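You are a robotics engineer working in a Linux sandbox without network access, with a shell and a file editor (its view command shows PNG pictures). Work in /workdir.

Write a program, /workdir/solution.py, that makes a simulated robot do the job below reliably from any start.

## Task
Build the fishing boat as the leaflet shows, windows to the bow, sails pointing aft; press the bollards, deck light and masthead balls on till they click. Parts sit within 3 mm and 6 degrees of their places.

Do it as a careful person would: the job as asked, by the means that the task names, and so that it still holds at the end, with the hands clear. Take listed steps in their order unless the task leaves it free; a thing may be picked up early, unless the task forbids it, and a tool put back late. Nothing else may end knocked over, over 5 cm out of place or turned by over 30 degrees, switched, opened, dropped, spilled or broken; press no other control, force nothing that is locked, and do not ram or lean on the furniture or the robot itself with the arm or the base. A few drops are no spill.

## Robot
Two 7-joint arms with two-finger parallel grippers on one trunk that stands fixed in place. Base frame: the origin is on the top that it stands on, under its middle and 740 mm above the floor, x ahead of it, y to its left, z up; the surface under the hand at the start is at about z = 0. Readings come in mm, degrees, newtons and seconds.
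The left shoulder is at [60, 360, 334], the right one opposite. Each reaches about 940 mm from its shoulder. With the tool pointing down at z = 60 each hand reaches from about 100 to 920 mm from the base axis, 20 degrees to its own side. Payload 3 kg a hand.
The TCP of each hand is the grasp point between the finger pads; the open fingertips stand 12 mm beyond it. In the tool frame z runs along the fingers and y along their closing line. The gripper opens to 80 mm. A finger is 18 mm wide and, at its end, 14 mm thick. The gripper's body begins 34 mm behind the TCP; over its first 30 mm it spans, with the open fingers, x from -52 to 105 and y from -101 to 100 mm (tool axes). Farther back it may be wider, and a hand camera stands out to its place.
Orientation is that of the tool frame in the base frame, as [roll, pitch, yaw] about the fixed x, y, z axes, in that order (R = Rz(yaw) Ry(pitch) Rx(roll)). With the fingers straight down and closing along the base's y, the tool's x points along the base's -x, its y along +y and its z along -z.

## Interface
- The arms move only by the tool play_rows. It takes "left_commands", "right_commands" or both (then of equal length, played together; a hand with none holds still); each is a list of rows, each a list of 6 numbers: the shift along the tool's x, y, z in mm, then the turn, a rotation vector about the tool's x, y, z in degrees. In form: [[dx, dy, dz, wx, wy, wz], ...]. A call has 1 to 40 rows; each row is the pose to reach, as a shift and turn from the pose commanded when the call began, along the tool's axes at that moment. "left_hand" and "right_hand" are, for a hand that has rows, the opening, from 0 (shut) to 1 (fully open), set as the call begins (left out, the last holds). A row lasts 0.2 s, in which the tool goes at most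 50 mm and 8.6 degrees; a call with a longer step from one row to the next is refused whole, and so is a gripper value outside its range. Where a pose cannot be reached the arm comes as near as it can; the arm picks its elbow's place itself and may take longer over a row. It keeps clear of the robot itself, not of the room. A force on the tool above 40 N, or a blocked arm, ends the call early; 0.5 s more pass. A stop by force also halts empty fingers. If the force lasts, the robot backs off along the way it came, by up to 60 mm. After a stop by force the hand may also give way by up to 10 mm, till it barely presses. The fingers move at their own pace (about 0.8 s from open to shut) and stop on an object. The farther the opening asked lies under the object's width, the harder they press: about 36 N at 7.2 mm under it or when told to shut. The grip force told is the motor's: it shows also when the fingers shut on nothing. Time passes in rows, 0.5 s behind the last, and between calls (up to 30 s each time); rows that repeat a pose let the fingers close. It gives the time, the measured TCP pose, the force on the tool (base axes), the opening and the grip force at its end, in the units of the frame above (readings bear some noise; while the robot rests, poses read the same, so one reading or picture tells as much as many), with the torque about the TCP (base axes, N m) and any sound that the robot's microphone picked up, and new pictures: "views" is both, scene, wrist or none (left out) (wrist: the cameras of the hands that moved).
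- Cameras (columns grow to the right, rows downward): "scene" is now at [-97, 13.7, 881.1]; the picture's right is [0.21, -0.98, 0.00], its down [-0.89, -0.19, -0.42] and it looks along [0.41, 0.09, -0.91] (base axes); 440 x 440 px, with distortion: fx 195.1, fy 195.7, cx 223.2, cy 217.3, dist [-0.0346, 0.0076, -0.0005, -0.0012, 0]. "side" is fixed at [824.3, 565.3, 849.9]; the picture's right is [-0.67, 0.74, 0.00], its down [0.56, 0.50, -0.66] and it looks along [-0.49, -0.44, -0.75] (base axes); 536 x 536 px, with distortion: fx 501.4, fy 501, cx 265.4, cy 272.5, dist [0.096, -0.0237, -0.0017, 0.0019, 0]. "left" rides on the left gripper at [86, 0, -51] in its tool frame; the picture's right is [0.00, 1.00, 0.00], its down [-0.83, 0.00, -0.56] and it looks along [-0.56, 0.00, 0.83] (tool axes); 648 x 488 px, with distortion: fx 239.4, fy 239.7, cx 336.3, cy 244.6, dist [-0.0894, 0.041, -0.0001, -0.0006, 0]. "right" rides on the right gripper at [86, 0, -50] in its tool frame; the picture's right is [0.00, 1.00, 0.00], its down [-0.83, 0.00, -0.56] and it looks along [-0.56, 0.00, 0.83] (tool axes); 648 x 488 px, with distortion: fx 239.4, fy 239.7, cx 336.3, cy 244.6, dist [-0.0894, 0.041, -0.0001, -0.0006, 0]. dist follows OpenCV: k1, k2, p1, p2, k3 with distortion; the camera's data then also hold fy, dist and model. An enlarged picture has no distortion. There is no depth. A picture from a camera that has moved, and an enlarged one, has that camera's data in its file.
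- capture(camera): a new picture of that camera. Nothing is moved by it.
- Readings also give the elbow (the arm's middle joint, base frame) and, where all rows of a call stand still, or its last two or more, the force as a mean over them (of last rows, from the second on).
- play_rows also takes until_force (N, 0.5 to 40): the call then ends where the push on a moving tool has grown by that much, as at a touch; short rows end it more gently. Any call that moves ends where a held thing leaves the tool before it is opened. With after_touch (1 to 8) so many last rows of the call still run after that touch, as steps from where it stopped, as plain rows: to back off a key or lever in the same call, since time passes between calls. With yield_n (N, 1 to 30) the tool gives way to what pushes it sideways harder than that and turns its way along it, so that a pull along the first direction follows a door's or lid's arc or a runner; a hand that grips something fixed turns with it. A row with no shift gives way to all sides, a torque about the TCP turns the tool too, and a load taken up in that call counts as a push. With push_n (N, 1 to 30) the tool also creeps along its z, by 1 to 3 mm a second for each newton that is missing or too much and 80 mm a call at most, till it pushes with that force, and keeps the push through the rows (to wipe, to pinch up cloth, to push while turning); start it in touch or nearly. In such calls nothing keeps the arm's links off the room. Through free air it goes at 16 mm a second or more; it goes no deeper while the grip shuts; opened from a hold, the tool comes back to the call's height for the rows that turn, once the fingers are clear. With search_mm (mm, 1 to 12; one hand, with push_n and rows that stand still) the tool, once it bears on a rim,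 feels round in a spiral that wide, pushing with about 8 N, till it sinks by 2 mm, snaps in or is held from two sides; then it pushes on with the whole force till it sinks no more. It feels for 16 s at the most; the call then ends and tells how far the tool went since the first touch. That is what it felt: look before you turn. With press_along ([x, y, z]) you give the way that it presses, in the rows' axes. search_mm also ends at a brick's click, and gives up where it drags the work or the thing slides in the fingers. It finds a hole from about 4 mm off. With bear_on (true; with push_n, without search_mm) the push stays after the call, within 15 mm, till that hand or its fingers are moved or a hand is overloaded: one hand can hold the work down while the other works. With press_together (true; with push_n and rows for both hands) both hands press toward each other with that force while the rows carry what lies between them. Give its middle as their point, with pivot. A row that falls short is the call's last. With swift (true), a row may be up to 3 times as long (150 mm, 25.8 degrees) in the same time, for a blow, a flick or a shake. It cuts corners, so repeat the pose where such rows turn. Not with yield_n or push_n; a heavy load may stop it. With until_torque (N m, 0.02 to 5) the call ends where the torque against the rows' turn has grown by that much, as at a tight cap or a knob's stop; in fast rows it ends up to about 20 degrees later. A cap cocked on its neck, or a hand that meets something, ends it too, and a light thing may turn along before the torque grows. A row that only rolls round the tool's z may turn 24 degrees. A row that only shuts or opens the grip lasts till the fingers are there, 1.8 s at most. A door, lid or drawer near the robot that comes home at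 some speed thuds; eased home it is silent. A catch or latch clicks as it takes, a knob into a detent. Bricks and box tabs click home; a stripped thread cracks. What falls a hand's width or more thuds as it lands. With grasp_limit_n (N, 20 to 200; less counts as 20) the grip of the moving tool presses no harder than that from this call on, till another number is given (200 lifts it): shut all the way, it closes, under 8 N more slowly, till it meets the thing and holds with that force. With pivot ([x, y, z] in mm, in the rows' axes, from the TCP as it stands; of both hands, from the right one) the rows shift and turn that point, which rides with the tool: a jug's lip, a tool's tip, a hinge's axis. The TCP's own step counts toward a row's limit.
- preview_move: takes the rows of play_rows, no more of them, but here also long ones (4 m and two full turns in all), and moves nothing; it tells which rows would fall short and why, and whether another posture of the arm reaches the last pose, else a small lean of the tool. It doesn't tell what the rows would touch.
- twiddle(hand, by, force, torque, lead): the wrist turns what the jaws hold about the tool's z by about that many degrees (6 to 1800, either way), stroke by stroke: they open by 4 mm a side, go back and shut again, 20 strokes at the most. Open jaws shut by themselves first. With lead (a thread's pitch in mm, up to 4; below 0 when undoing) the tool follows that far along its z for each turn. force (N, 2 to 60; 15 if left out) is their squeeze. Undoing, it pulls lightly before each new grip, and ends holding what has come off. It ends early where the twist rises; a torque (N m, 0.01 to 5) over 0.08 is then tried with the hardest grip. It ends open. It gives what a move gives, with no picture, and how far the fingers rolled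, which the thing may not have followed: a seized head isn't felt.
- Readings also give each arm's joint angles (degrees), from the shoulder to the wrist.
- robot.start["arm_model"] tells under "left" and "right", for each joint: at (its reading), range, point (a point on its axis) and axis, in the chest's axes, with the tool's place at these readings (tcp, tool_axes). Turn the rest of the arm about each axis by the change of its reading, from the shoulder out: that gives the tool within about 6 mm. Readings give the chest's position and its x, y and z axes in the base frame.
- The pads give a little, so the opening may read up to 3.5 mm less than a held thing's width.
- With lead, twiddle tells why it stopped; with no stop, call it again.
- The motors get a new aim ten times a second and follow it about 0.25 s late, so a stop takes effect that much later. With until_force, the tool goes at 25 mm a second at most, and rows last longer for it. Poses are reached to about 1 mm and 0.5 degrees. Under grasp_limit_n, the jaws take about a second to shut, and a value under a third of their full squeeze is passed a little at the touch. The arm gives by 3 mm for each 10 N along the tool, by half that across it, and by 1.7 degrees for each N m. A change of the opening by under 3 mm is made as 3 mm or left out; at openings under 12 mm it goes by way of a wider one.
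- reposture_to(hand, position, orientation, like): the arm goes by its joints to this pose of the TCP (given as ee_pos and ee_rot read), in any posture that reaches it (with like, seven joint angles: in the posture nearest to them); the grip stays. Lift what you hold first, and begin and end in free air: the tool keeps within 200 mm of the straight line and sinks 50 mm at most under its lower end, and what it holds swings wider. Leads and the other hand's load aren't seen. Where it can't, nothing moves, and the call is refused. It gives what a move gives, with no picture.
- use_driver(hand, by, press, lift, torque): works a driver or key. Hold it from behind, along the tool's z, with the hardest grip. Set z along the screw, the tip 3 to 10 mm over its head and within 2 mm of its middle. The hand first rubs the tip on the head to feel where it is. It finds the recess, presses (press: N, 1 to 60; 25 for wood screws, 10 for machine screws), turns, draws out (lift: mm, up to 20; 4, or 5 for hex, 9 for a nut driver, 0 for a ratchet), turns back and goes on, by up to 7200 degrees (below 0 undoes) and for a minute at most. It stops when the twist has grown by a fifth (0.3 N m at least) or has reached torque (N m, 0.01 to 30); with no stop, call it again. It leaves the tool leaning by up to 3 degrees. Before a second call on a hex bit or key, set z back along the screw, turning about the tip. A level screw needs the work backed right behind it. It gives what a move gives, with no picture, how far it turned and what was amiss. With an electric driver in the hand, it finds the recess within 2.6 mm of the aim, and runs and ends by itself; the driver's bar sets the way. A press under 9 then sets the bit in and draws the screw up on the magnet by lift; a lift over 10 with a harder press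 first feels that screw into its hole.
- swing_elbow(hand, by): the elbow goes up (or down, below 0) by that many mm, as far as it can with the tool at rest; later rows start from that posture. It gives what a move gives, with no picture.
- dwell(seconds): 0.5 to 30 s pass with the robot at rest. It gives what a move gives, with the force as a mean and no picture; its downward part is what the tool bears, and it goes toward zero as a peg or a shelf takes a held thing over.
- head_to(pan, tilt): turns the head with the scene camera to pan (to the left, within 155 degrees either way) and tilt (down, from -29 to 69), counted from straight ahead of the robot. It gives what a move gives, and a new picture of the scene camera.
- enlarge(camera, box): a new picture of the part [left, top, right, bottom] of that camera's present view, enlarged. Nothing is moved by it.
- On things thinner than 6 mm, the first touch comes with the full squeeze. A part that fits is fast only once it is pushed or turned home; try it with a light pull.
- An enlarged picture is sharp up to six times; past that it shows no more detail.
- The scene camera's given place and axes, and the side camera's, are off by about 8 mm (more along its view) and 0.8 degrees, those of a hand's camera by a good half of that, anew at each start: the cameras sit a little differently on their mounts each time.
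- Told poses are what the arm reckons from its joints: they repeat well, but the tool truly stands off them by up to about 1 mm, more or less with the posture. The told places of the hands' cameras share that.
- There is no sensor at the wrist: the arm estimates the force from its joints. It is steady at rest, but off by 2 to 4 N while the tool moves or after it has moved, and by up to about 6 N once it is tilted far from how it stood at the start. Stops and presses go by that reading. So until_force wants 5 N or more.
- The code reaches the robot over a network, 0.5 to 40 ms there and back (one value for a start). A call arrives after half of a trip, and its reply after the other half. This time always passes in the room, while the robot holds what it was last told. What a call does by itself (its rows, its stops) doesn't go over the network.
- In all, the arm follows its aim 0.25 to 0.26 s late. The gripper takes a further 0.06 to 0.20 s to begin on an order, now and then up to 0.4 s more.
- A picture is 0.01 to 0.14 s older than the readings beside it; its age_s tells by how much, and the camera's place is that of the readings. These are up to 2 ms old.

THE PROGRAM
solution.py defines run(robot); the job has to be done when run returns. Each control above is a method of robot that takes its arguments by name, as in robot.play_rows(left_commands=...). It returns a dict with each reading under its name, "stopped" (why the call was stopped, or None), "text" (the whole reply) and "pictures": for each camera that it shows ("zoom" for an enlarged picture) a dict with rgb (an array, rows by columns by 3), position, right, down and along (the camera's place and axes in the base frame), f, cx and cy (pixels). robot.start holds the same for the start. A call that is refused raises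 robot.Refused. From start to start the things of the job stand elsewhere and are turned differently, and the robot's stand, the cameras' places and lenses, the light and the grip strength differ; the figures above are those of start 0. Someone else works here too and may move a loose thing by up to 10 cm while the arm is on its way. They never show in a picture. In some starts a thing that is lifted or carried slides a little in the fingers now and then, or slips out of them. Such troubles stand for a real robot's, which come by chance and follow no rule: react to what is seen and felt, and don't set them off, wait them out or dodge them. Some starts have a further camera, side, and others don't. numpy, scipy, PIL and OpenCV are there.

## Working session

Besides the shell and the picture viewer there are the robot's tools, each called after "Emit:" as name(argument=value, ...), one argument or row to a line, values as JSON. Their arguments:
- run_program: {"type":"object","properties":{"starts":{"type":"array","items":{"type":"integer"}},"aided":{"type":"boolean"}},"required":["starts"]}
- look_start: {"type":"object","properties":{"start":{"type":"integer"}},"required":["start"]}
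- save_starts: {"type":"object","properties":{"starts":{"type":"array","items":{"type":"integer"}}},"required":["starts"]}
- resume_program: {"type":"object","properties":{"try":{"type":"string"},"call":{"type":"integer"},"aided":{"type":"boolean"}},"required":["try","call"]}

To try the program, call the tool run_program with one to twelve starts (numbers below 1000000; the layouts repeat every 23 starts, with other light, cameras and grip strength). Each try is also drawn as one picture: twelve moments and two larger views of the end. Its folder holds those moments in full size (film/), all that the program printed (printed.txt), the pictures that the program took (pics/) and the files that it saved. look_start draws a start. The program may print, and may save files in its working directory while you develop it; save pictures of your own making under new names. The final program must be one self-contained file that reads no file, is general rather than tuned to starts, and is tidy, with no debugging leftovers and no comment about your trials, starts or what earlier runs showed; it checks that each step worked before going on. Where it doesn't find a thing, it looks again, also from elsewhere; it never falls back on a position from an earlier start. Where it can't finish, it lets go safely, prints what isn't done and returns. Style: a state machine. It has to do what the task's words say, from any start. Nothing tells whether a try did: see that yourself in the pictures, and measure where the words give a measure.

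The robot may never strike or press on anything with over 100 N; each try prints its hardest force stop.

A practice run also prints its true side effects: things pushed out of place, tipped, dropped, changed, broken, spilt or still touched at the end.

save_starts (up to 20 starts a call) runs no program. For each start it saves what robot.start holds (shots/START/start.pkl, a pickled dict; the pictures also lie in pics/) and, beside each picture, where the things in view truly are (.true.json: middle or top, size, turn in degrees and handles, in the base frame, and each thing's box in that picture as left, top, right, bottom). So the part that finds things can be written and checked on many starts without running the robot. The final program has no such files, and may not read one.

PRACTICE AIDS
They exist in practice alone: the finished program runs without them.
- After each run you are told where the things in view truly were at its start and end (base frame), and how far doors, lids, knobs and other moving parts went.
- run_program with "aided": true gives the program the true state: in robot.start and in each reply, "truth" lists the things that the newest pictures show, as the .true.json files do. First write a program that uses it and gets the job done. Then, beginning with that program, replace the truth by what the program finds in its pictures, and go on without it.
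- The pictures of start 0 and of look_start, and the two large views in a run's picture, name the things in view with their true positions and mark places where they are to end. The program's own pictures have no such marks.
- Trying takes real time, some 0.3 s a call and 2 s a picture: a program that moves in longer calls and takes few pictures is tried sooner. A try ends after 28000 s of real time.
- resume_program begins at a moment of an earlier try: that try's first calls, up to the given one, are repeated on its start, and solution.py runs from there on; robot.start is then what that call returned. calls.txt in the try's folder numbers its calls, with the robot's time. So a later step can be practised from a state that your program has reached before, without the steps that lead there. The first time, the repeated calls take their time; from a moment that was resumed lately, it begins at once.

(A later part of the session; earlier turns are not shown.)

```bash
cd /workdir && python3 - <<'E'
import sys,re
sys.path.insert(0,'dev')
from ed import *
sub('d_kit.py','''    flip: tuple = ()                # the turn about its middle that swaps its ends, if their outlines are alike
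    tokens: tuple = ()              # spots of another colour that tell those ends apart: (middle, outward normal)
''','''    flips: tuple = ()               # the half turns about its middle that leave its outline alike, but not the part
    tokens: tuple = ()              # spots of another colour that tell those apart: (middle, outward normal)
''')
sub('d_kit.py','''        return pose @ frame(self.shape.middle, rotation=spin(self.flip)) @ frame(-self.shape.middle)
''','''        return [pose @ frame(self.shape.middle, rotation=spin(flip)) @ frame(-self.shape.middle) for flip in self.flips]
''')
s=open('src/d_kit.py').read().replace('flip=UPENDED','flips=[UPENDED]'); open('src/d_kit.py','w').write(s)
sub('d_kit.py','''flip=(0, 0, 180), shaded=("pine",),
                  tokens=(*(((20, y, 20), (1, 0, 0)) for y in (-13.6, 0, 13.6)),
                          *(((9, 23 * side, 20), (0, side, 0)) for side in (1, -1))))''','''flips=180 * np.eye(3)[::-1], shaded=("pine",),
                  tokens=(*(((20, y, 21.5), (1, 0, 0)) for y in (-13.6, 0, 13.6)),
                          *(((9, 23 * side, 21.5), (0, side, 0)) for side in (1, -1))))''')
sub('i_scout.py','''    """Above 0 where the pictures show a part's tokens as in that pose, below 0 where they show it end for end."""
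    vote, ways = 0.0, ((pose, 1), (kind.flipped(pose), -1))
    for view, (middle, normal), (placed, way) in itertools.product(views, kind.tokens, ways):
        points = carry(placed, middle + np.cross(normal, grid(*[(-1.3, 1.3)] * 3)))
        frontal = max(unit(view.eye - points[0]) @ placed[:3, :3] @ normal - 0.08, 0)
        walled = view.sample(view.mask(kind.colours[0], *kind.shaded), points)
        vote += way * frontal *''','''    """Above 0 where the pictures show a part's tokens as in that pose, below 0 where they show plain wall there."""
    vote = 0.0
    for view, (middle, normal) in itertools.product(views, kind.tokens):
        points = carry(pose, middle + np.cross(normal, grid(*[(-1.3, 1.3)] * 3)))
        frontal = max(unit(view.eye - points[0]) @ pose[:3, :3] @ normal - 0.08, 0)
        walled = view.sample(view.mask(kind.colours[0], *kind.shaded), points)
        vote += frontal *''')
sub('i_scout.py','''    for cover, pose in matches + [(cover, kind.flipped(pose)) for cover, pose in matches if kind.tokens]:
''','''    for cover, pose in matches + [(cover, way) for cover, pose in matches if kind.tokens for way in kind.flipped(pose)]:
''')
sub('i_scout.py','''    def faced(self, views, part, pose):
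        """The pose, turned end for end if the part's tokens say so; in doubt, the way that it was known to stand."""
        kind, ends = part.kind, 2 * (part.kind.flip == UPENDED)
        if not kind.flip or (ends and kind not in self.tumbled):
            return pose
        known = 0 if part.pose is None else 0.1 * round(pose[:3, ends] @ part.pose[:3, ends])
        return kind.flipped(pose) if facing(views, kind, pose) + known < 0 else pose
''','''    def lookalikes(self, kind, pose):
        """The other poses with that outline that a part may have: the other way up only if it has tumbled."""
        return [way for way in kind.flipped(pose) if kind in self.tumbled or way[:3, 2] @ pose[:3, 2] > 0]

    def faced(self, views, part, pose):
        """The pose or its lookalike, as the part's tokens say; in doubt, the way that it was known to stand."""
        def vote(way):
            alike = np.zeros(3) if part.pose is None else np.sum(way[:3, :3] * part.pose[:3, :3], 0).round()
            return facing(views, part.kind, way) + 0.05 * (alike[2] + alike[0] * (part.kind.period == 360))

        return max([pose, *self.lookalikes(part.kind, pose)], key=vote)

    def plainly_faced(self, views, part):
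        """Whether the part's tokens, if it has any, rule out that it stands another way round."""
        kind = part.kind
        rivals = [facing(views, kind, way) for way in self.lookalikes(kind, part.pose) if kind.tokens]
        return facing(views, kind, part.pose) > max(rivals, default=-np.inf) + 0.3
''')
sub('j_builder.py','''sighting.credible and (not kind.tokens or facing(views, kind, part.pose) > 0.3)''','''sighting.credible and self.scout.plainly_faced(views, part)''')
E
python3 dev/lint.py; python3 build.py; python3 - <<'E'
import sys,json,cv2,numpy as np,itertools,glob,os
sys.path.insert(0,'/workdir')
from solution import *
d='/workdir/runs/045_start1015/pics/'
def V(n):
    pic=json.load(open(d+n+'.json')); pic['rgb']=cv2.imread(d+n+'.png')[...,::-1]; return View(pic)
g=V('306_right').balance(np.array([94.,113,85])).green
for n,pt in (('308_zoom',None),('312_zoom',None),('315_zoom',None),('295_zoom',None)):
    v=V(n).balance(g); p=v.ground(v.size/2,16.)
    s=examine(v,WHEELHOUSE,p,20,WHEELHOUSE.rests,0.,True)
    ways=[s.pose,*WHEELHOUSE.flipped(s.pose)]
    print(n,round(s.cover,2),round(s.share,2),[(round(lean_of(w)),round(yaw_of(w)),round(float(facing([v],WHEELHOUSE,w)),2)) for w in ways])
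E
python3 - <<'E'
# side views of the hull
import glob,os,cv2,json,numpy as np,sys
sys.path.insert(0,'/workdir')
from solution import *
out=[]
H={1010:(285,-11,-90),1012:(285,39,-90),1015:(288,55,-90),1019:(285,39,-90),1018:(287,90,-90),1013:(330,69,89)}
for s,(x,y,a) in H.items():
  P=frame([x,y,0],a)
  for j in glob.glob(f'/workdir/runs/045_start{s}/pics/*_[lr]*t.json'):
    pic=json.load(open(j)); pic['rgb']=np.zeros((488,648,3)); v=View(pic); e=carry(inverse(P),v.eye)
    if e[2]<175 and v.frames(carry(P,[[180,0,30],[-180,0,30],[0,0,30]]),10).sum()>=2: out.append((s,os.path.basename(j)[:-5],e.round().tolist()))
print(len(out)); print(sorted(out,key=lambda o:-abs(o[2][1])/o[2][2])[:30])
E
```

```text
unused top []
308_zoom 0.89 0.84 [(0, -41, -0.08), (0, 139, -0.08), (180, 139, -0.08), (180, -41, 0.08)]
312_zoom 0.85 0.95 [(179, 139, 0.0), (179, -41, 1.01), (1, -41, -1.07), (1, 139, 0.0)]
315_zoom 0.85 0.96 [(180, 139, 0.0), (180, -41, 1.02), (0, -41, -1.08), (0, 139, 0.0)]
295_zoom 0.86 0.8 [(0, 27, 1.06), (0, -153, 0.0), (180, -153, 0.0), (180, 27, -1.0)]
48
[(1010, '171_right', [272.0, 386.0, 149.0]), (1013, '409_left', [327.0, -244.0, 118.0]), (1018, '188_right', [354.0, 273.0, 148.0]), (1015, '170_right', [-16.0, 234.0, 127.0]), (1019, '657_right', [-23.0, 251.0, 140.0]), (1010, '196_right', [-86.0, 266.0, 151.0]), (1018, '303_right', [500.0, 248.0, 142.0]), (1018, '160_right', [-10.0, 206.0, 119.0]), (1010, '133_right', [-20.0, 201.0, 118.0]), (1019, '231_left', [334.0, 257.0, 152.0]), (1015, '098_right', [-111.0, 193.0, 116.0]), (1013, '102_right', [-154.0, 216.0, 134.0]), (1015, '311_right', [16.0, 254.0, 158.0]), (1015, '314_right', [16.0, 254.0, 158.0]), (1018, '734_right', [-92.0, -186.0, 117.0]), (1015, '294_right', [65.0, 245.0, 158.0]), (1019, '373_left',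 [49.0, 218.0, 141.0]), (1019, '113_right', [150.0, 216.0, 140.0]), (1018, '771_right', [-95.0, 212.0, 140.0]), (1015, '193_right', [203.0, 227.0, 152.0]), (1010, '100_right', [-21.0, 211.0, 143.0]), (1013, '154_right', [47.0, -196.0, 137.0]), (1013, '433_left', [465.0, -200.0, 141.0]), (1019, '429_right', [-43.0, -197.0, 140.0]), (1019, '147_right', [109.0, -194.0, 140.0]), (1010, '458_right', [-199.0, -190.0, 139.0]), (1013, '193_right', [-105.0, -188.0, 143.0]), (1018, '074_right', [146.0, -185.0, 142.0]), (1013, '285_right', [-88.0, -192.0, 157.0]), (1018, '098_right', [9.0, -198.0, 162.0])]
```

```bash
cd /workdir && cat > dev/g2.py <<'E'
import glob,os,cv2,json,numpy as np,sys
sys.path.insert(0,'/workdir')
from solution import *
H={1010:(285,-11,-90),1012:(285,39,-90),1015:(288,55,-90),1019:(285,39,-90),1018:(287,90,-90),1013:(330,69,89)}
def get(s,n):
    j=f'/workdir/runs/045_start{s}/pics/{n}.json'; pic=json.load(open(j)); pic['rgb']=cv2.imread(j[:-4]+'png')[...,::-1]; v=View(pic)
    P=frame([*H[s][:2],0],H[s][2]); P=search(v,HULL.shape,[P],grid(span(8,1),span(8,1),span(6,2))); P,sh=refine([v],HULL.shape,P,(4,4,4,1,1,1)); return v,P
def show(views,lines,S=2.4,size=(620,330)):
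    ims=[]
    for s,n in views:
        v,P=get(s,n); px=v.project(carry(P,HULL.shape.corners)); px=np.clip(px,0,v.size); c=(px.min(0)+px.max(0))/2; k=min(size[0]/np.ptp(px[:,0]),size[1]/np.ptp(px[:,1]))*.95
        M=np.array([[-k,0,size[0]/2+k*c[0]],[0,-k,size[1]/2+k*c[1]]])
        im=cv2.warpAffine((255*(v.rgb[...,::-1]/255)**.55).astype(np.uint8),M,size,flags=cv2.INTER_CUBIC)
        for l,col in lines:
            q=v.project(carry(P,l))@M[:,:2].T+M[:,2]; cv2.polylines(im,[np.round(q*8).astype(np.int32)],True,col,1,cv2.LINE_AA,3)
        cv2.putText(im,f'{s} {n}',(3,12),0,.45,(255,255,0),1); ims.append(im)
    cv2.imwrite('/workdir/v/a.png',np.vstack([np.hstack(ims[i:i+2]) for i in range(0,len(ims),2)]))
VS=[(1015,'170_right'),(1013,'409_left'),(1019,'113_right'),(1013,'102_right'),(1015,'193_right'),(1010,'458_right')]
if __name__=='__main__': show(VS,[(rectangle(230,110,0),(0,255,255))])
E
python3 dev/g2.py
```

```text
(no output)
```

View /workdir/v/a.png

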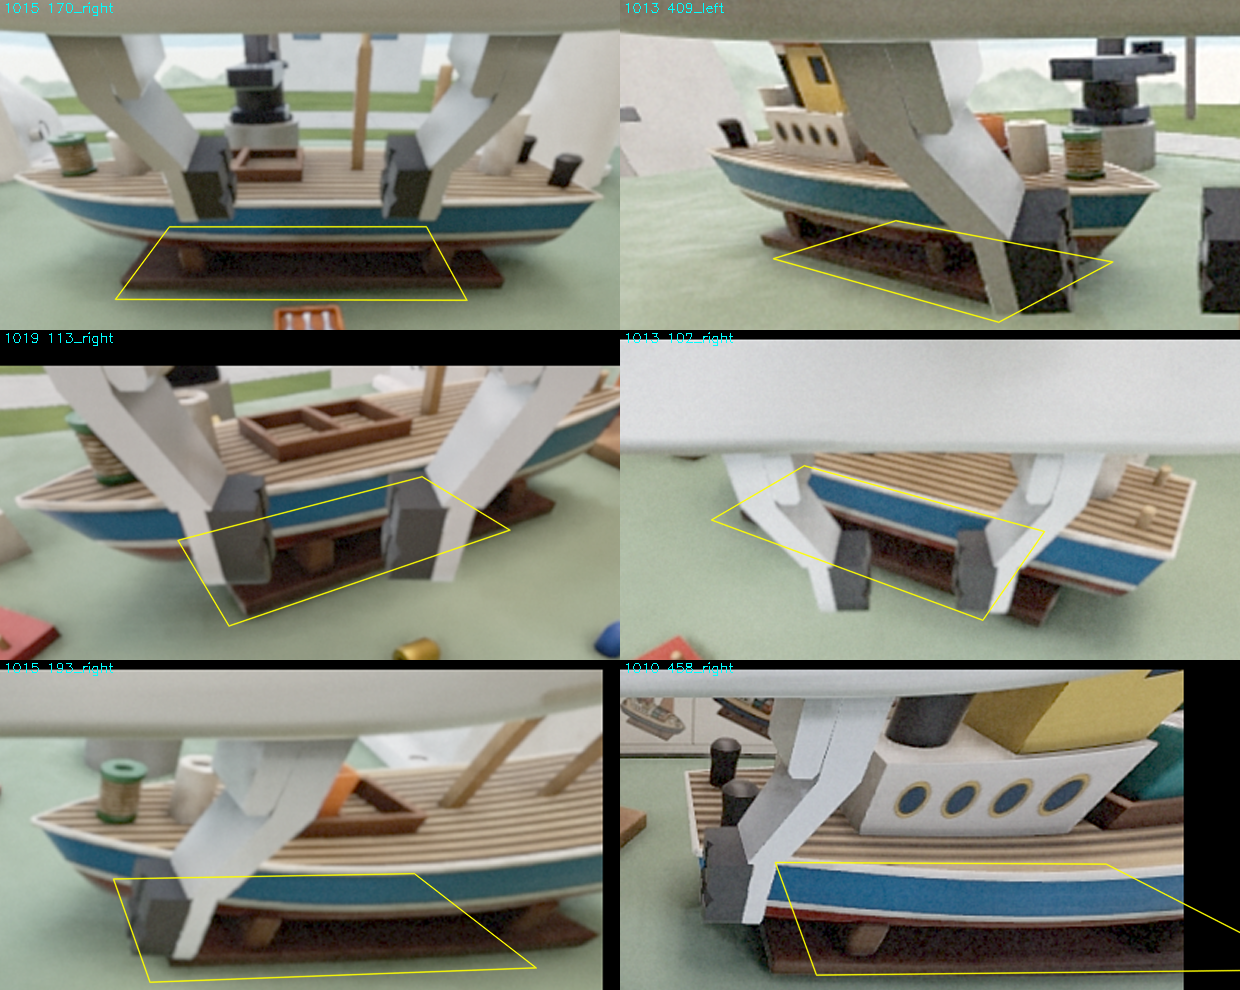

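```bash
cd /workdir && python3 - <<'E'
import sys; sys.path.insert(0,'dev')
from g2 import *
def ring(sx,sy,z,dx=0): return prism(RAIL_EDGE*[sx,sy]+[dx,0],0,z)[1]
show([(1015,'170_right'),(1013,'409_left'),(1019,'113_right'),(1013,'102_right'),(1018,'188_right'),(1019,'231_left')],[(rectangle(256,96,0,-14),(0,255,255)),(ring(.94,.9,36,-5),(0,255,0)),(ring(.85,.6,20,-8),(255,0,255))])
E
```

```text
(no output)
```

View /workdir/v/a.png

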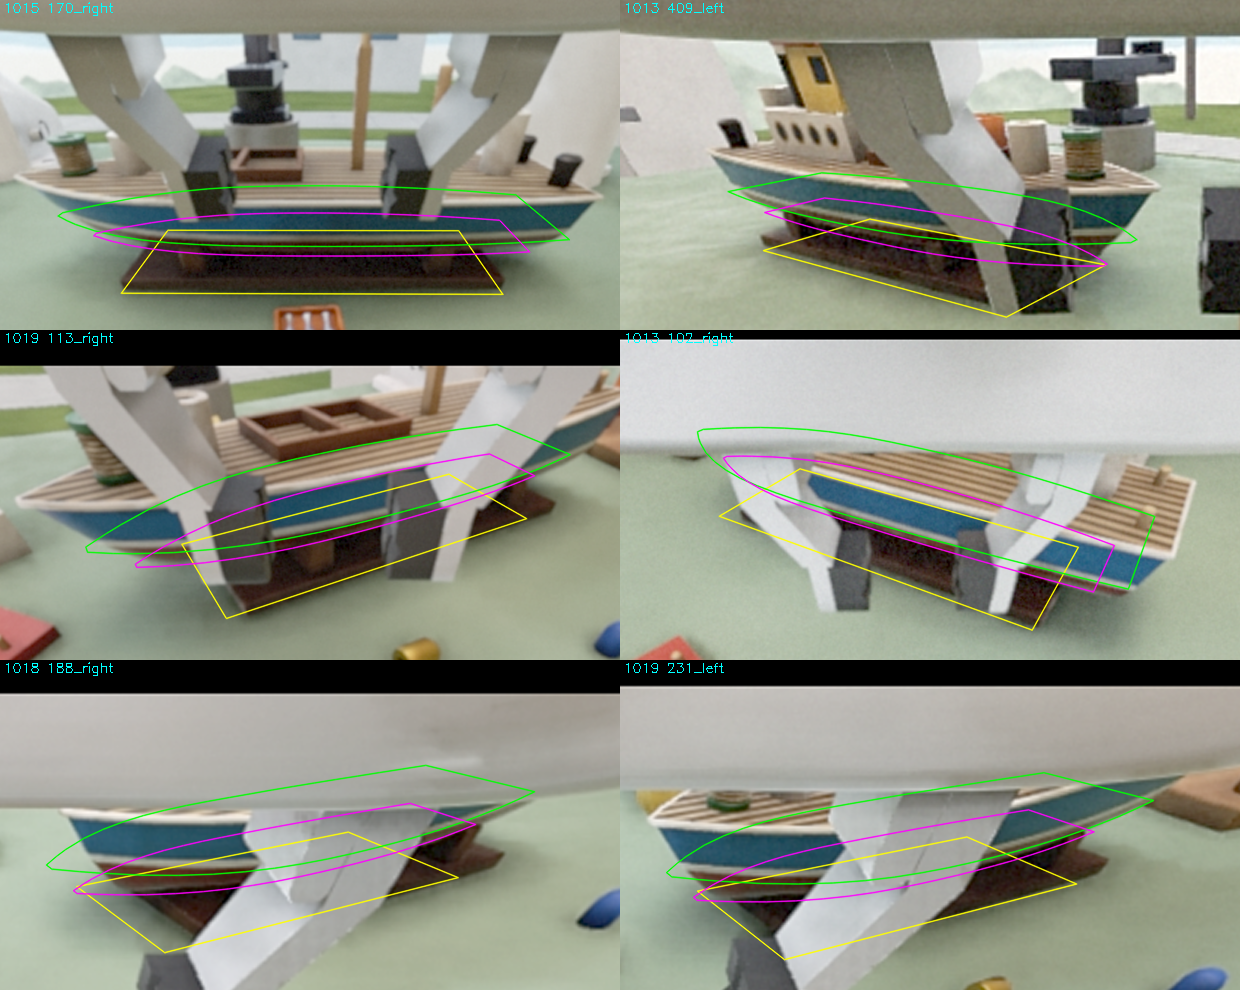

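```bash
cd /workdir && python3 - <<'E'
import sys,re
sys.path.insert(0,'dev')
from ed import *
sub('d_kit.py','''    return Shape(solids, marks, [prism(RAIL_EDGE, 0, DECK), block(230, 110, 0, 10)])
''','''    bilge = [(RAIL_EDGE * [0.85, 0.6] - [8, 0], 20), (RAIL_EDGE * [0.95, 0.92] - [5, 0], 36)]
    body = np.array([prism(edge, 0, z)[1] for edge, z in (*bilge, (RAIL_EDGE, DECK - 4), (RAIL_EDGE, DECK))])
    stand = [block(260, 100, 0, 10, -15), block(190, 92, 10, 36, -15)]
    return Shape(solids, marks, [body, *stand])
''')
sub('j_builder.py','''        self.unconfirmed = []       # the things that a hand's camera is still to look at
''','''        self.unconfirmed = []       # the things that a hand's camera is still to look at
        self.nooks = []             # the places under the hull's sides that it is still to look into
''')
sub('j_builder.py','''            self.attempts[self.step] += ATTEMPTS // 4
            raise Trouble("a part is nowhere''','''            self.attempts[self.step] += ATTEMPTS // 4
            self.nooks = list(NOOKS)
            raise Trouble("a part is nowhere''')
sub('j_builder.py','''    def search(self):
''','''    def look_under_hull(self, nook, side):
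        hull = self.world.hull.pose
        return self.go_and_look(carry(hull, nook), 220, slants=(40, 30, 50, 20), side=hull[:2, :2] @ side)

    def search(self):
''')
sub('j_builder.py','''            self.hints = []
            return State.SURVEY if self.cramped is None else State.PLAN
        hand = self.go_and_look(self.unconfirmed.pop().pose[:3, 3] if self.unconfirmed else self.next_target(), 350)
''','''            self.hints, self.nooks = [], []
            return State.SURVEY if self.cramped is None else State.PLAN
        if self.nooks:
            hand = self.look_under_hull(*self.nooks.pop())
        else:
            hand = self.go_and_look(self.unconfirmed.pop().pose[:3, 3] if self.unconfirmed else self.next_target(), 350)
''')
sub('j_builder.py','''ATTEMPTS = 40 ''','''# Places under the hull's sides that don't show from above, each with the way to look from, in the hull's axes.
NOOKS = [((x, y * side, 10), (x / 250, side)) for x, y in ((-160, 25), (0, 58), (140, 20)) for side in (1, -1)]
ATTEMPTS = 40 ''')
sub('j_builder.py','''        """Notes that a part has to be looked for round a point."""
        part.local = part.parent = None
''','''        """Notes that a part has to be looked for round a point, and its new place surveyed."""
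        part.local = part.parent = self.cramped = None
''')
E
python3 dev/lint.py; grep -n "cramped" src/*.py dev/tail.py | cut -c1-160; cat dev/tail.py | head -150; ls dev | tr '\n' ' '; ls shots | wc -l
```

```text
unused top []
src/j_builder.py:53:        self.cramped = None         # the parts to be set aside ahead of their turn, with the tries left for each
src/j_builder.py:187:            return State.SURVEY if self.cramped is None else State.PLAN
src/j_builder.py:198:        part.local = part.parent = self.cramped = None
src/j_builder.py:209:        self.cramped = {parts[step]: 4 for step in steps}
src/j_builder.py:219:        planned, self.cramped, self.berth = hull.pose, None, None
src/j_builder.py:243:            transfer = self.cramped.get(parts[step]) and planner.staging(self.todo, step, bare)
src/j_builder.py:245:                self.cramped[parts[step]] -= 1
src/j_builder.py:381:        self.cramped.pop(part, None)

# ======== development harness
import pickle, time, traceback, json, sys
np.set_printoptions(precision=1,suppress=True,linewidth=220)
OPT=dict(stop=None)
_print=print
LOG=None
def print(*a,**k):
    if LOG is None: _print(*a,**k)
    else: _print(*a,file=LOG); LOG.flush()
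NOTES=[]
class Rec:
    def __init__(s,robot):
        s._r=robot; s.Refused=robot.Refused; s.start=robot.start; s.n=0; s.t=robot.start['time']; s.truth=robot.start.get('truth')
        s.f=open('calls.pkl','wb') if not hasattr(type(robot),'offline') else None
        s._dump('start',{},robot.start)
    def _dump(s,name,k,r):
        if s.f is None: return
        if isinstance(r,dict):
            r=dict(r); r['pictures']={c:{a:b for a,b in p.items() if a!='rgb'} for c,p in r.get('pictures',{}).items()}
        pickle.dump((s.n,name,k,r),s.f); s.f.flush()
    def __getattr__(s,name):
        fn=getattr(s._r,name)
        def call(**k):
            s.n+=1
            try: r=fn(**k)
            except s.Refused as e:
                s._dump(name,k,str(e)); print(f'   [{s.n}] REFUSED',name,e); raise
            s._dump(name,k,r); s.t=r.get('time',s.t)
            if r.get('truth'): s.truth=r['truth']
            if name=='play_rows':
                h='left' if 'left_commands' in k else 'right'
                o={a:b for a,b in k.items() if not a.endswith('commands')}; rows=k[h+'_commands']
                extra=[l for l in r['text'].split('\n') if not l.startswith(('left_','right_','time','chest','head pan','left joints','right joints','stops so far'))]
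                print(f'   [{s.n}] {h[0]} rows{len(rows)}',np.array(rows[-1]),' '.join(f'{a}={np.round(b,2)}' for a,b in o.items()),'->',r[h+'_ee_pos'],'F',r[h+'_ft_force'],'w',r[h+'_grip_width'],r[h+'_grip_force'],' '.join(extra)[:330])
            elif r.get('stopped'): print(f'   [{s.n}] STOPPED',name,r['stopped'])
            return r
        return call
REC=None
def say(*a): print(f'[{REC.n}]',*a)
def pp(P): return 'None' if P is None else '(%.2f %.2f %.2f | yaw %.1f lean %.1f)'%(*P[:3,3],yaw_of(P),lean_of(P))
def kname(k):
    return next((s.name for s in STEPS if s.kind is k),None) or {id(HULL):'hull',id(RACK):'rack',id(LEAFLET):'leaflet'}.get(id(k),'?')
def spy(owner,name,show):
    fn=owner[name] if isinstance(owner,dict) else getattr(owner,name)
    def w(*a,**k):
        t0=time.process_time(); r=fn(*a,**k); m=show(r,*a,**k)
        if m: say(f'  {name}:',m,'%.1fs'%(time.process_time()-t0))
        return r
    if isinstance(owner,dict): owner[name]=w
    else: setattr(owner,name,w)
G=globals()
def sg(r): return f'{kname(r.kind)} {pp(r.pose)} cover {r.cover:.2f} share {r.share:.2f}'
spy(G,'examine',lambda r,*a,**k:sg(r) if r.cover>0 else None)
spy(G,'ringed',lambda r,*a:f'{r:.2f}')
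spy(G,'settle',lambda r,*a,**k:sg(r) if r.kind in(HULL,RACK,LEAFLET) else None)
spy(G,'calibrate',lambda r,h,*a:f'{h.name} {pp(r)} corr {np.round(h.correction[:3,3],2).tolist()} {np.round(spin_of(h.correction),2).tolist()} mount {np.round(h.mount[:3,3],2).tolist()}')
spy(Router,'find',lambda r,s:f'{s.arm.name} '+('NONE' if r is None else f'{len(r)} legs p{s.patience:.1f} to {np.round(s.ends[1])} tcp {np.round(s.tools[1][:3,3])}'))
def find_route(*a): return Router(*a).find()
spy(Scout,'track',lambda r,s,v,t:None if r is None else f'{kname(t.kind)} {r} {pp(t.pose)}')
spy(Scout,'identify',lambda r,s,h,p,rad:f'{p} r{rad:.0f} '+('' if r else 'STRANGER'))
spy(Scout,'next_target',lambda r,s,*a:f'{r} missing {[k.name for k,p in s.world.parts.items() if p.pose is None]}')
def tr(r):
    if r is None: return 'NONE'
    g=r.hold['grip']; return f'{"ASIDE "+kname(r.part.kind)+" " if r.targets.aside else ""}{r.pick.arm.name} cost {r.cost:.1f} (pick {r.pick.cost:.1f} place {r.place.cost:.1f}) w{r.hold["width"]:.0f}/{r.hold["opening"]:.0f} grip {g[:3,3]}{(six_of(inverse(g)@r.hold["stance"]).round().astype(int).tolist()) if r.targets.aside else ""} tilt {slant(g):.0f} slant {slant(r.pick.pose):.0f}/{slant(r.place.pose):.0f} q {np.round(r.pick.posture)} -> {np.round(r.place.posture)} z {r.place.pose[2,3]:.0f} idle {r.idle[0]:.0f}'
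spy(Planner,'transfer',lambda r,*a,**k:tr(r))
_tri=Scout.triangulate
def _t(views,part,pose):
    r=_tri(views,part,pose); say('  triangulate:',len(views),pp(r),'' if r is None else np.round((inverse(views[-1].tool)@r)[:3,3],2).tolist()); return r
Scout.triangulate=staticmethod(_t)
spy(Hand,'creep',lambda r,h,q:f'{r} q {np.round(h.world.postures[h.arm])} for {np.round(q)}')
spy(Scout,'find_again',lambda r,s,h,p:pp(p.pose))
_mg=Scout.measure_grip
FITS=[]; _fit=fit
def fit(*a,**k):
    r=_fit(*a,**k); FITS.append(r[1]); del FITS[:-2]; return r
def _m(s,h,**k):
    g=h.grip; t0=time.process_time(); r=_mg(s,h,**k); P=h.load.pose; Q=h.pose@inverse(g); pads=(h.pose@PAD_MIDDLE)[:3,3]; y=h.pose[:3,1]; x=unit(np.cross(y,UP)); A=np.c_[x,y,np.cross(x,y)]
    d=P@inverse(Q); G['MG']=six=np.r_[(carry(d,pads)-pads)@A,spin_of(d)@A]
    say('  measure_grip:',np.round(six,1).tolist(),'share',' '.join('%.2f'%f for f in FITS[-2:]),'part',pp(P),'%.1fs'%(time.process_time()-t0)); return r
Scout.measure_grip=_m
spy(Scout,'measure_seat',lambda r,s,*a:f'{pp(r)} hull {pp(s.world.hull.pose)}')
spy(Scout,'measure_fitted',lambda r,s,h,st,*a:f'{len(h)} cover {r.cover:.2f} share {r.share:.2f} off {np.round(s.world.parts[st].local[:3,3]-st.seat,2).tolist()} {np.round(spin_of(s.world.parts[st].local),1).tolist()}')
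def snapshot(b):
    W=b.world; names={id(p):s.name for s,p in W.parts.items()}; names.update({id(W.hull):'hull',id(W.rack):'rack',id(W.leaflet):'leaflet'})
    L=lambda P:None if P is None else np.asarray(P).tolist()
    return dict(things={names[id(t)]:(L(t.local),names.get(id(t.parent))) for t in [W.hull,W.rack,W.leaflet,*W.parts.values()]},table=L(W.table),clutter=[L(c.shape.solids[0]) for c in W.clutter],
        hands={h.name:dict(correction=L(h.correction),mount=L(h.mount),green=L(h.green),q=L(W.postures[h.arm]),grip=L(h.grip),load=names.get(id(h.load))) for h in b.hands.values()},strangers=[(L(p),float(r)) for p,r in b.scout.strangers],head=L(b.scout.head_correction),bare=np.packbits(b.scout.bare).tobytes().hex(),
        done=[s.name for s in STEPS if s not in getattr(b,'todo',STEPS)],call=REC.n)
def restore(W,d):
    by={s.name:p for s,p in W.parts.items()}; by.update(hull=W.hull,rack=W.rack,leaflet=W.leaflet)
    for n,(P,par) in d['things'].items(): by[n].local=None if P is None else np.array(P); by[n].parent=by.get(par)
    W.table=np.array(d['table']); W.clutter=[fixture([np.array(c)]) for c in d['clutter']]; W.unknown=0.0
    return by
EV=None
def state_of(b):
    W=b.world; d=snapshot(b); d.pop('bare'); d['open']={a.name:W.openings[a] for a in W.arms}; d['hand']=b.hand and b.hand.name; d['step']=b.step.name if b.todo else None
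    d['tumbled']=[kname(k) for k in b.scout.tumbled]
    if b.transfer: d['planned']=b.transfer.hold['grip'].copy(); d['part']=next(s.name for s,p in W.parts.items() if p is b.transfer.part)
    return d
_look=Hand.look
def look(h,*a,**k):
    v=_look(h,*a,**k); v.call=REC.n
    if EV: pickle.dump(dict(what='look',by=h.name,state=G.get('STATE'),green=v.green,caller=[f.name for f in traceback.extract_stack(limit=6)],**state_of(B)),EV); EV.flush()
    return v
Hand.look=look
def watch_states():
    for st in State:
        if st is State.DONE: continue
        def make(name,fn):
            def w(b):
                step=b.step.name if getattr(b,'todo',None) else ''
                say('==',name,step,'t=%.0f'%REC.t,'m%.0f'%(__import__('resource').getrusage(0).ru_maxrss/1e3)); G['STATE']=name
                if name=='plan' and REC.f:
                    open('snaps.jsonl','a').write(json.dumps(snapshot(b))+'\n')
                    if not getattr(b,'shown',0):
                        b.shown=1
                        for s,p in b.world.parts.items(): print('     ',s.name,pp(p.pose))
                        print('      table',b.world.table.ravel(),'clutter',[(c.shape.low,c.shape.high) for c in b.world.clutter])
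                if OPT['stop'] and OPT['stop'](name,step): return State.DONE
                try: return fn(b)
                except Trouble as e: say('BLOCKED',e); NOTES.append(f'[{REC.n}] {name}: {e}'[:110]); raise
                except Exception: say('EXC',traceback.format_exc()); NOTES.append(f'[{REC.n}] {name}: EXC '+traceback.format_exc()[-150:]); raise
            return w
        setattr(Builder,st.name.lower(),make(st.name.lower(),getattr(Builder,st.name.lower())))
watch_states()
DROPS={}
def load_name(h): return next((s.name for s,p in h.world.parts.items() if p is h.load),None)
def force_drop(h):
    DROPS.pop(load_name(h)); say('FORCED DROP',load_name(h),pp(h.load.pose))
    REC.play_rows(**{h.name+'_commands':STANDSTILL*3,h.name+'_hand':min(1,(h.opening+7)/80)})
    h.play(STANDSTILL,0)
_wd=Hand.withdraw
def wd(h,**o):
    d=DROPS.get(load_name(h))
    if d and d[0]=='lift' and G.get('STATE')=='take':
        h.glide(raised(h.pose,min(d[1],h.way_out-h.pose[2,3]),h.lean),12,**o); force_drop(h)
    return _wd(h,**o)
Hand.withdraw=wd
_rp=Hand.reposture
def rp(h,q):
    r=_rp(h,q); d=DROPS.get(load_name(h))
    if r and d and d[0]=='carry' and G.get('STATE')=='carry':
        d[1]-=1
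        if d[1]<=0: force_drop(h)
    return r
Hand.reposture=rp
def run(robot):
    global REC,LOG,EV
    REC=Rec(robot); t0=time.time()
_all.py bound.pkl c1.py c2.py c3.py c4.py c5.py cal0.py cal0_right.npy cases.pkl cases2.pkl cl.py col.pkl crates.pkl d1.py data.py data_20_0.pkl data_20_2.pkl data_20_9.pkl dl.pkl dl.py dlv.pkl dry.py dry2.py ed.py ev.py f1.py f2.py fsheet.py fz.py g1.py g2.py g_fing.py g_hull.py g_out.py g_parts.py g_parts2.py geo.py grips.py k1.py k10.py k2.py k3.py k4.py k5.py k6.py k7.py k8.py k9.py lib.py lint.py m1.py m2.py m3.py m4.py m5.py m6.py m7.py m8.py mg.py mkev.py mkopt.py n1.py n10.py n11.py n12.py n13.py n14.py n15.py n16.py n17.py n18.py n19.py n2.py n20.py n21.py n22.py n23.py n3.py n30.py n4.py n5.py n6.py n7.py n8.py n9.py near.py off.py opt.py p1.py p2.py p3.py p4.py p5.py p6.py p7.py pic.py pole.py pr.py pr2.py pr3.py pr4.py probe.pkl probe.py prof.py prof2.py q1.py q10.py q11.py q2.py q3.py q4.py q5.py q6.py q7.py q8.py q9.py r1.py r2.py r3.py r4.py r5.py ref.py replay.py s1.py s2.py s3.py s4.py s5.py s6.py seg.sh slides.py stops.py t.py t1.py t2.py t3.py t4.py t5.py t6.py t7.py t8.py t_cal.py t_crate.py t_fit2.py t_furn.py t_hull.py t_meet.py t_mg.py t_mg2.py t_plan2d.py t_probe.py t_seat.py t_self.py t_self2.py t_table.py t_tip.py t_touch.py t_tri.py tail.py tf.py tg.py tt.py wh.pkl x1.py x2.py x3.py x4.py x5.py x6.py x7.py x8.py x9.py x_lib.py 26
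```

```bash
cd /workdir && cat src/h_hand.py; grep -n -i "stop\|force" runs/045_start1018/calls.txt | head; cat runs/045_start1018/printed.txt
```

```text
# ---------------------------------------------------------------- moving and looking

NARROWEST_VIEW = 36.0       # the radius that an enlarged picture covers at least
STANDSTILL = [[0.0] * 6]
PRESS_STEP = 1.4            # adds about 3 N against something hard


class Trouble(Exception):
    """Something did not go as planned."""


class Blocked(Trouble):
    """A move could not be planned, was refused, or did not arrive."""


class Slipped(Trouble):
    """The held part has left the fingers, or twisted between them."""


class Hand:
    """One arm with its gripper and camera. Every reply of the robot keeps the world's postures up to date."""

    def __init__(self, robot, world, arm):
        self.robot, self.world, self.arm, self.name = robot, world, arm, arm.name
        self.correction = np.eye(4)     # from the camera's pose as told to its true one
        self.green = TABLE_GREEN        # the table's colour in its latest pictures
        self.load = None                # the part held
        self.grip = None                # the tool's pose in that part's axes
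        self.first_grip = None          # the same, before the part could sag or slide
        self.held_width = 0.0           # the opening just after it was gripped
        self.clicked = False            # whether a click was heard since
        self.way_out = -np.inf          # while the fingers are among things: the height to go straight back to
        self.lean = 0.0                 # how far from upright that way is
        self.astray = False             # the robot has picked another posture than the one that the route asked for
        self.idle_force = np.zeros(3)   # what the force reads with nothing touched
        self.note(robot.start)
        self.mount = inverse(self.pose) @ View(robot.start["pictures"][self.name]).told
        self.lens = robot.start["pictures"][self.name]

    def note(self, reply):
        self.force = np.array(reply[f"{self.name}_ft_force"], float)
        self.clicked |= any(word in str(reply.get("heard")) for word in ("snap", "click"))
        turn = Rotation.from_euler("xyz", reply[f"{self.name}_ee_rot"], degrees=True)
        self.stand(frame(reply[f"{self.name}_ee_pos"], rotation=turn.as_matrix()))
        self.world.postures[self.arm] = np.array(reply[f"{self.name}_joint angles"], float)
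        self.world.openings[self.arm] = float(reply[f"{self.name}_grip_width"])
        if self.load and self.opening < self.held_width - 3.5:
            raise Slipped(f"a part slipped in the {self.name} hand")
        return reply

    def stand(self, pose):
        self.pose = pose
        if self.load:
            self.load.put(pose @ inverse(self.grip))

    @property
    def opening(self):
        return self.world.openings[self.arm]

    def call(self, control, **arguments):
        try:
            return getattr(self.robot, control)(**arguments)
        except self.robot.Refused as refusal:
            raise Blocked(str(refusal)) from refusal

    def spheres(self):
        """The arm with what it holds."""
        points = carry(inverse(self.grip), self.load.shape.surface(16)) if self.load else []
        held = np.array([(TOOL, point, 1, 0, 5, 0) for point in points], SPHERE)
        return np.concatenate([self.arm.opened(self.opening), held])

    def stands_at(self, posture):
        return np.abs(posture - self.world.postures[self.arm]).max() < 5 and gap(self.pose, self.arm.tool(posture)) < 2

    def travel(self, posture):
        """Goes to a posture along a route that keeps clear of the world, and by another where that one fails."""
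        if self.stands_at(posture):
            return
        for _ in range(6):
            router = Router(self.world, self.arm, posture, self.spheres(), [self.load])
            route, self.astray = router.find(), False
            if route is None:
                break
            if all(self.swing(goal, router) for goal in route):
                return
        raise Blocked(f"no free way for the {self.name} arm")

    def swing(self, goal, router):
        """Goes straight in the joints, by stages; tells whether the robot took them all and the way stayed clear."""
        start = self.world.postures[self.arm]
        line = np.linspace(start, goal, 2 + int(np.abs(goal - start)[:6].max() / 12.5))[1:]
        while len(line):
            stages = list(dict.fromkeys(min(stage, len(line) - 1) for stage in (3, 1, 5)))
            if self.astray and not router.clear(self.world.postures[self.arm], line[stages[0]]):
                return False
            taken = next((stage for stage in stages if self.reposture(line[stage])), None)
            if taken is None and not self.creep(line[0]):
                self.world.refused[self.arm].append(line[0])
                return False
            line = line[(taken or 0) + 1:]
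        return True

    def creep(self, q):
        """Follows the tool's path to a posture near by in rows, which may come closer to the robot's own body."""
        start = self.world.postures[self.arm]
        count = 1 + int(np.abs(q - start) @ np.maximum(LEVERS / 30, 0.125))
        rows = [six_of(inverse(self.arm.tool(start)) @ self.arm.tool(stop)).tolist()
                for stop in np.linspace(start, q, min(count, 40) + 1)[1:]]
        self.play(rows, until_force=15)
        return gap(self.pose, self.arm.tool(q)) < 4

    def reposture(self, q):
        """Goes to a posture near by; tells whether the robot took it."""
        pose, before = self.arm.tool(q), self.world.postures[self.arm]
        orientation = Rotation.from_matrix(pose[:3, :3]).as_euler("xyz", degrees=True)
        try:
            reply = self.robot.reposture_to(hand=self.name, position=pose[:3, 3].tolist(),
                                            orientation=orientation.tolist(), like=q.tolist())
        except self.robot.Refused:
            return False
        self.world.trails[self.arm] = [*self.world.trails[self.arm][-5:], before]
        self.note(reply)
        self.astray = np.abs(q - self.world.postures[self.arm]).max() > 4
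        if gap(self.pose, pose) > 8:
            self.world.refused[self.arm].append(q)
            raise Blocked(f"the {self.name} arm stopped on its way: {reply['stopped']}")
        return True

    def rows(self, goal, step):
        way = inverse(self.pose) @ goal
        whole = np.r_[way[:3, 3], spin_of(way)]
        count = math.ceil(max(np.linalg.norm(whole[:3]) / step, np.linalg.norm(whole[3:]) / 6, 1))
        return np.linspace(0, whole, min(count, 40) + 1)[1:].tolist()

    def play(self, rows, opening=None, **options):
        options[f"{self.name}_commands"] = rows
        if opening is not None:
            options[f"{self.name}_hand"] = float(np.clip(opening / 80, 0, 1))
        return self.note(self.call("play_rows", **options))

    def glide(self, goal, step=20.0, opening=None, **options):
        """Goes in a straight line, `step` mm a row; tells whether it arrived."""
        stopped = self.play(self.rows(goal, step), opening, **options)["stopped"]
        return gap(self.pose, goal) < (2 if stopped else 5)

    def grope(self, goal, step, force):
        """Glides till it arrives or gets no farther, since a light force also shows now and then in free air."""
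        for _ in range(4):
            start = self.pose
            if self.glide(goal, step, until_force=force) or gap(start, self.pose) < 2:
                break

    def dive(self, lean=0.0):
        """Notes from where it is going down among things."""
        self.way_out, self.lean = self.pose[2, 3], lean

    def grasp(self, part, pose, hold):
        """Shuts the fingers on a part that lies at that pose; tells whether they hold something of its width."""
        if hold["dip"]:
            self.glide(raised(self.pose, -hold["dip"]), 1, until_force=5)
        astray = six_of(inverse(pose @ hold["stance"]) @ self.pose)
        self.play(STANDSTILL, 0)
        if not -4.5 < self.opening - hold["width"] < 3:
            return False
        self.grip = self.first_grip = hold["grip"] @ nudge(astray * [1, 0, 1, 0, 1, 0])
        self.load, self.held_width, self.clicked = part, self.opening, False
        self.stand(self.pose)
        return True

    def still_holds(self):
        """Lets the fingers shut after a slip; tells whether the part has only twisted between them."""
        self.held_width = 0.0
        self.play(STANDSTILL, 0)
        self.held_width = self.opening
        return self.opening > 1.2

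    def release(self, opening):
        self.load = None
        self.play(STANDSTILL, opening)

    def let_go(self, opening, pose, parent=None):
        """Leaves the held part at that pose, and goes straight up to the height that it came from."""
        self.load.put(pose, parent)
        self.release(opening)
        self.withdraw()

    def withdraw(self, **options):
        """Goes straight up out from among things; tells whether it got there."""
        rise = self.way_out - self.pose[2, 3]
        free = rise < 1 or self.glide(raised(self.pose, rise, self.lean), 12, **options)
        self.way_out = -np.inf
        return free

    def tare(self):
        """Notes what the force reads after a free move downwards."""
        self.idle_force = self.force

    def jog(self, shift):
        """Moves the aim by a shift in the base frame; tells whether the robot stopped, and gave way, instead."""
        return self.play([[*(shift @ self.pose[:3, :3]), 0.0, 0.0, 0.0]])["stopped"]

    def press(self, force, travel):
        """Pushes down by small steps till it hears a click, reaches that force or has sunk that far; then eases off.

        It gives way to the sideways force that comes from the arm's bending.
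        """
        start = aim = self.pose[2, 3]
        for _ in range(26):
            push = self.force - self.idle_force
            if self.clicked or push[2] > force or start - self.pose[2, 3] > travel:
                break
            if self.jog([*(0.15 * push[:2]), -PRESS_STEP]):
                return
            aim -= PRESS_STEP
        self.jog(0.8 * max(self.pose[2, 3] - aim, 0) * UP)

    def look(self, points=None, margin=0.0):
        """A picture: the camera's whole view, or the part of it that shows base-frame points with a margin."""
        if points is None:
            picture = self.call("capture", camera=self.name)["pictures"][self.name]
        else:
            whole, points = View(self.lens), np.atleast_2d(points)
            whole.pose = self.pose @ self.mount @ self.correction
            ways = circle(1, 0, count=4) @ whole.pose[:3, :3].T
            pixels = whole.project(np.r_[(points[:, None] + margin * ways).reshape(-1, 3),
                                         points.mean(0) + NARROWEST_VIEW * ways])
            size = whole.size * np.clip(np.max(np.ptp(pixels, axis=0) / whole.size), 1 / 6, 1)
            corner = np.clip((pixels.min(0) + pixels.max(0) - size) / 2, 0, whole.size - size)
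            box = np.r_[corner, corner + size].round().astype(int).tolist()
            picture = self.call("enlarge", camera=self.name, box=box)["pictures"]["zoom"]
        view = View(picture, self.correction)
        view.tool = view.told @ inverse(self.mount)
        view.robot = [self.world.beads(self.arm, False), self.world.beads(self.world.other(self.arm)),
                      (PALM, view.tool), *((FINGER, view.tool @ pose) for pose in finger_poses(self.opening))]
        self.stand(view.tool)
        return view.balance(self.green)
```

```bash
cd /workdir && python3 - <<'E'
import sys,re
sys.path.insert(0,'dev')
from ed import *
sub('g_plan.py','''HULL.shape.surface(8)
        found = []
''','''HULL.shape.surface(8)
        if not any(self.rim_grip(arm, idle) for arm in world.arms for idle in self.idles(arm)):
            return None
        found = []
''')
E
python3 dev/lint.py; sed -n 150,200p dev/tail.py; cat dev/tf.py | head -30; cat dev/p2.py; cat dev/mkopt.py | head -20; ls shots/5 shots/5/pics; ls runs | sed 's/_start/ /' | awk '{a[$1]=a[$1]" "$2} END{for(k in a) print k":"a[k]}' | sort | tail -12
```

```text
unused top []
    REC=Rec(robot); t0=time.time()
    if REC.f: LOG=open('log.txt','w'); EV=open('events.pkl','wb')
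    if OPT.get('resume'):
        REC.start=dict(robot.start); REC.start.update({k:v for k,v in robot.dwell(seconds=0.5).items() if k!='pictures'})
        REC.start['pictures']={c:robot.capture(camera=c)['pictures'][c] for c in('scene','left','right')}; REC._dump('start',{},REC.start)
    b=G['B']=Builder(REC)
    if OPT.get('only'): b.todo=[s for s in STEPS if s.name in OPT['only']]
    if OPT.get('drops'):
        rng=np.random.default_rng(int(abs(robot.start['pictures']['scene']['rgb'].sum()))%100000+OPT.get('seed',0))
        for group in OPT['drops']:
            DROPS[str(rng.choice(group))]=['lift',rng.uniform(35,75)] if rng.random()<OPT.get('lift',0.5) else ['carry',int(rng.integers(1,3))]
        say('DROPS',DROPS)
    try:
        if OPT.get('resume'):
            d=OPT['resume']; by=restore(b.world,d); REC.n=d['call']
            for h in b.hands.values():
                e=d['hands'][h.name]; h.correction,h.mount,h.green=(np.array(e[k]) for k in('correction','mount','green'))
                if e['load']: h.load,h.grip=by[e['load']],np.array(e['grip'])
            b.scout.strangers=[(np.array(p),r) for p,r in d['strangers']]; b.scout.head_correction=np.array(d['head']); b.uncalibrated=[]; b.scout.bare=np.unpackbits(np.frombuffer(bytes.fromhex(d['bare']),np.uint8))[:len(b.scout.bare)]>0; b.overview=b.scout.head_view(robot.start['pictures']['scene']) if 'scene' in robot.start['pictures'] else None
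            b.todo=[s for s in STEPS if s.name not in d['done']]
            b.run(State.SURVEY)
        else: b.run()
    except Exception:
        if hasattr(type(robot),'offline'): raise
        print(traceback.format_exc()); NOTES.append('CRASH '+traceback.format_exc()[-300:])
    say('END sim %.0f real %.0f cpu %.0f'%(REC.t,time.time()-t0,time.process_time()))
    _print('left',len(b.todo),'real %.0f'%(time.time()-t0),'|',len(NOTES),'; '.join(NOTES[-4:]))
exec(open('/workdir/dev/data.py').read())
import io; LOG=io.StringIO()
class R: n=0
REC=R
B=Builder(Fake('20_0')); res={}
for o in items('fitted',A[0] if A else '*'):
    if 'view' not in o: continue
    by=restore(B.world,o['snap']); part=by[o['step']]; st=next(s for s in STEPS if s.name==o['step'])
    v=unpack(o['view'],o['opening']); v.screens=B.world.screens([part,*B.world.clutter])
    r=B.scout.measure_fitted([v],st); res.setdefault(st.name[:12],[]).append('%.2f/%.2f/%.1f/%.0f'%(r.cover,r.share,*B.faults(st)))
    part.put(shifted(part.pose,[0,0,0]),B.world.hull)
for k in res: _print(k,*res[k])
import sys; A=sys.argv[1:]; sys.argv=['x']; exec(open('/workdir/dev/replay.py').read().split("if __name__")[0])
import io
LOG=io.StringIO()
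class R: n=0; t=0; f=None
REC=R
def load(n):
    d=json.loads(open(rundir(n)+'/snaps.jsonl').readline())
    b=Builder(Fake(n)); restore(b.world,d); W=b.world
    if int(n.split('_')[0])<13: W.table[:,1]=W.table[:,1]
    for h in b.hands.values(): W.postures[h.arm]=np.array(d['hands'][h.name]['q']); W.openings[h.arm]=80
    b.scout.bare[:]=True
    return b
def routes(b,T):
    W=b.world; part=T.part
    h=b.hands[T.pick.arm]; o=W.other(h.arm)
    r0=find_route(W,o,T.idle,b.hands[o].spheres()); W.postures[o]=T.idle
    W.openings[h.arm]=T.hold['opening']
    r1=find_route(W,h.arm,T.pick.posture,h.spheres())
    W.postures[h.arm]=T.pick.posture; h.load=part; h.grip=T.hold['grip']; part.parent=None; h.stand(shifted(T.pick.pose,APPROACH*UP)); W.openings[h.arm]=T.hold['width']
    r2=find_route(W,h.arm,T.place.posture,h.spheres(),[part]); h.load=None
    W.postures[h.arm]=T.place.posture
    return ' '.join('NOROUTE' if x is None else str(len(x)) for x in (r0,r1,r2))
def offline(n,only=None):
    b=load(n); W=b.world; tries=0; t00=time.time()
    if only: b.cramped={}
    else:
        for _ in range(2):
            b.planner.picks_left=np.inf; st=b.survey(); _print(n,'cramped',[s.name for s in STEPS if W.parts[s] in b.cramped],'%.0fs'%(time.time()-t00),flush=True)
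            if st is State.PLAN: break
            rs=[b.planner.rim_grip(a,b.planner.idles(a)[0]) for a in W.arms]; _print(n,'SLIDE',pp(W.hull.pose),pp(b.berth),[r and round(r.cost,1) for r in rs]); W.hull.put(b.berth)
    while b.todo:
        t0=time.time(); T=None
        if not only or only in b.step.name:
            b.planner.picks_left=4000; T=b.next_transfer()
            if b.planner.picks_left<2500: _print(n,b.step.name,'left',b.planner.picks_left)
            dt=time.time()-t0; t0=time.time()
            msg=routes(b,T)+' %.1fs'%(time.time()-t0) if T else ''
            if VERB or not T or T.targets.aside or 'NOR' in msg or T.cost>19 or dt>25: _print(n,b.step.name[:14].ljust(14),tr(T) if VERB else tr(T).split(' q ')[0],'%.1fs'%dt,msg,flush=True)
        if T and T.targets.aside and tries<6: T.part.put(T.targets.poses[T.place.index]); b.cramped.pop(T.part,None); tries+=1; continue
        s=b.step
        if T is None and (not only or only in s.name) and s not in b.put_off: b.put_off.add(s); continue
        tries=0; W.parts[s].put(W.hull.pose@frame(s.seat),W.hull); b.todo.remove(s); b.put_off=set()
    _print(n,'total %.0fs'%(time.time()-t00),flush=True)
VERB=0
if __name__=='__main__':
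    only=None
    for a in A:
        if a=='v': VERB=1
        elif a[0].isalpha(): only=a
        else: offline(a,only)
# mkopt.py RUN_START call [extra lines]: writes dev/opt.py for a resume at that snapshot
import sys,json,glob
n,c=sys.argv[1],int(sys.argv[2]); d=glob.glob(f'/workdir/runs/{int(n.split("_")[0]):03d}_start{n.split("_")[1]}')[0]
s=[x for x in map(json.loads,open(d+'/snaps.jsonl')) if x['call']==c][0]
open('/workdir/dev/opt.py','w').write(f"OPT['resume']={s!r}\n"+'\n'.join(sys.argv[3:])+'\n')
shots/5:
pics
start.pkl

shots/5/pics:
000_left.json
000_left.png
000_left.true.json
000_right.json
000_right.png
000_right.true.json
000_scene.json
000_scene.png
000_scene.true.json
000_side.json
000_side.png
000_side.true.json
034: 15 22 56 62 63 64 68 70 73 74 75 77
035: 11 12 19 20 21 22 3 63 73 86 9 96
036: 115 116 117 120 125 128 129 133 21 3 73 96
037: 144 145 146 147 149 150 153 154 155 157 158 160
038: 161 162 163 164 165 166 171 174 175 176 179 182
039: 1000 1001 1002 1003 1004 1005 1006 1007 1008 1009
040: 164
041: 164
042: 164
043: 185 187 189 191 193 195 197 199 201 203
044: 193 195 197 199 203 205
045: 1010 1011 1012 1013 1014 1015 1016 1017 1018 1019 1020 1021
```

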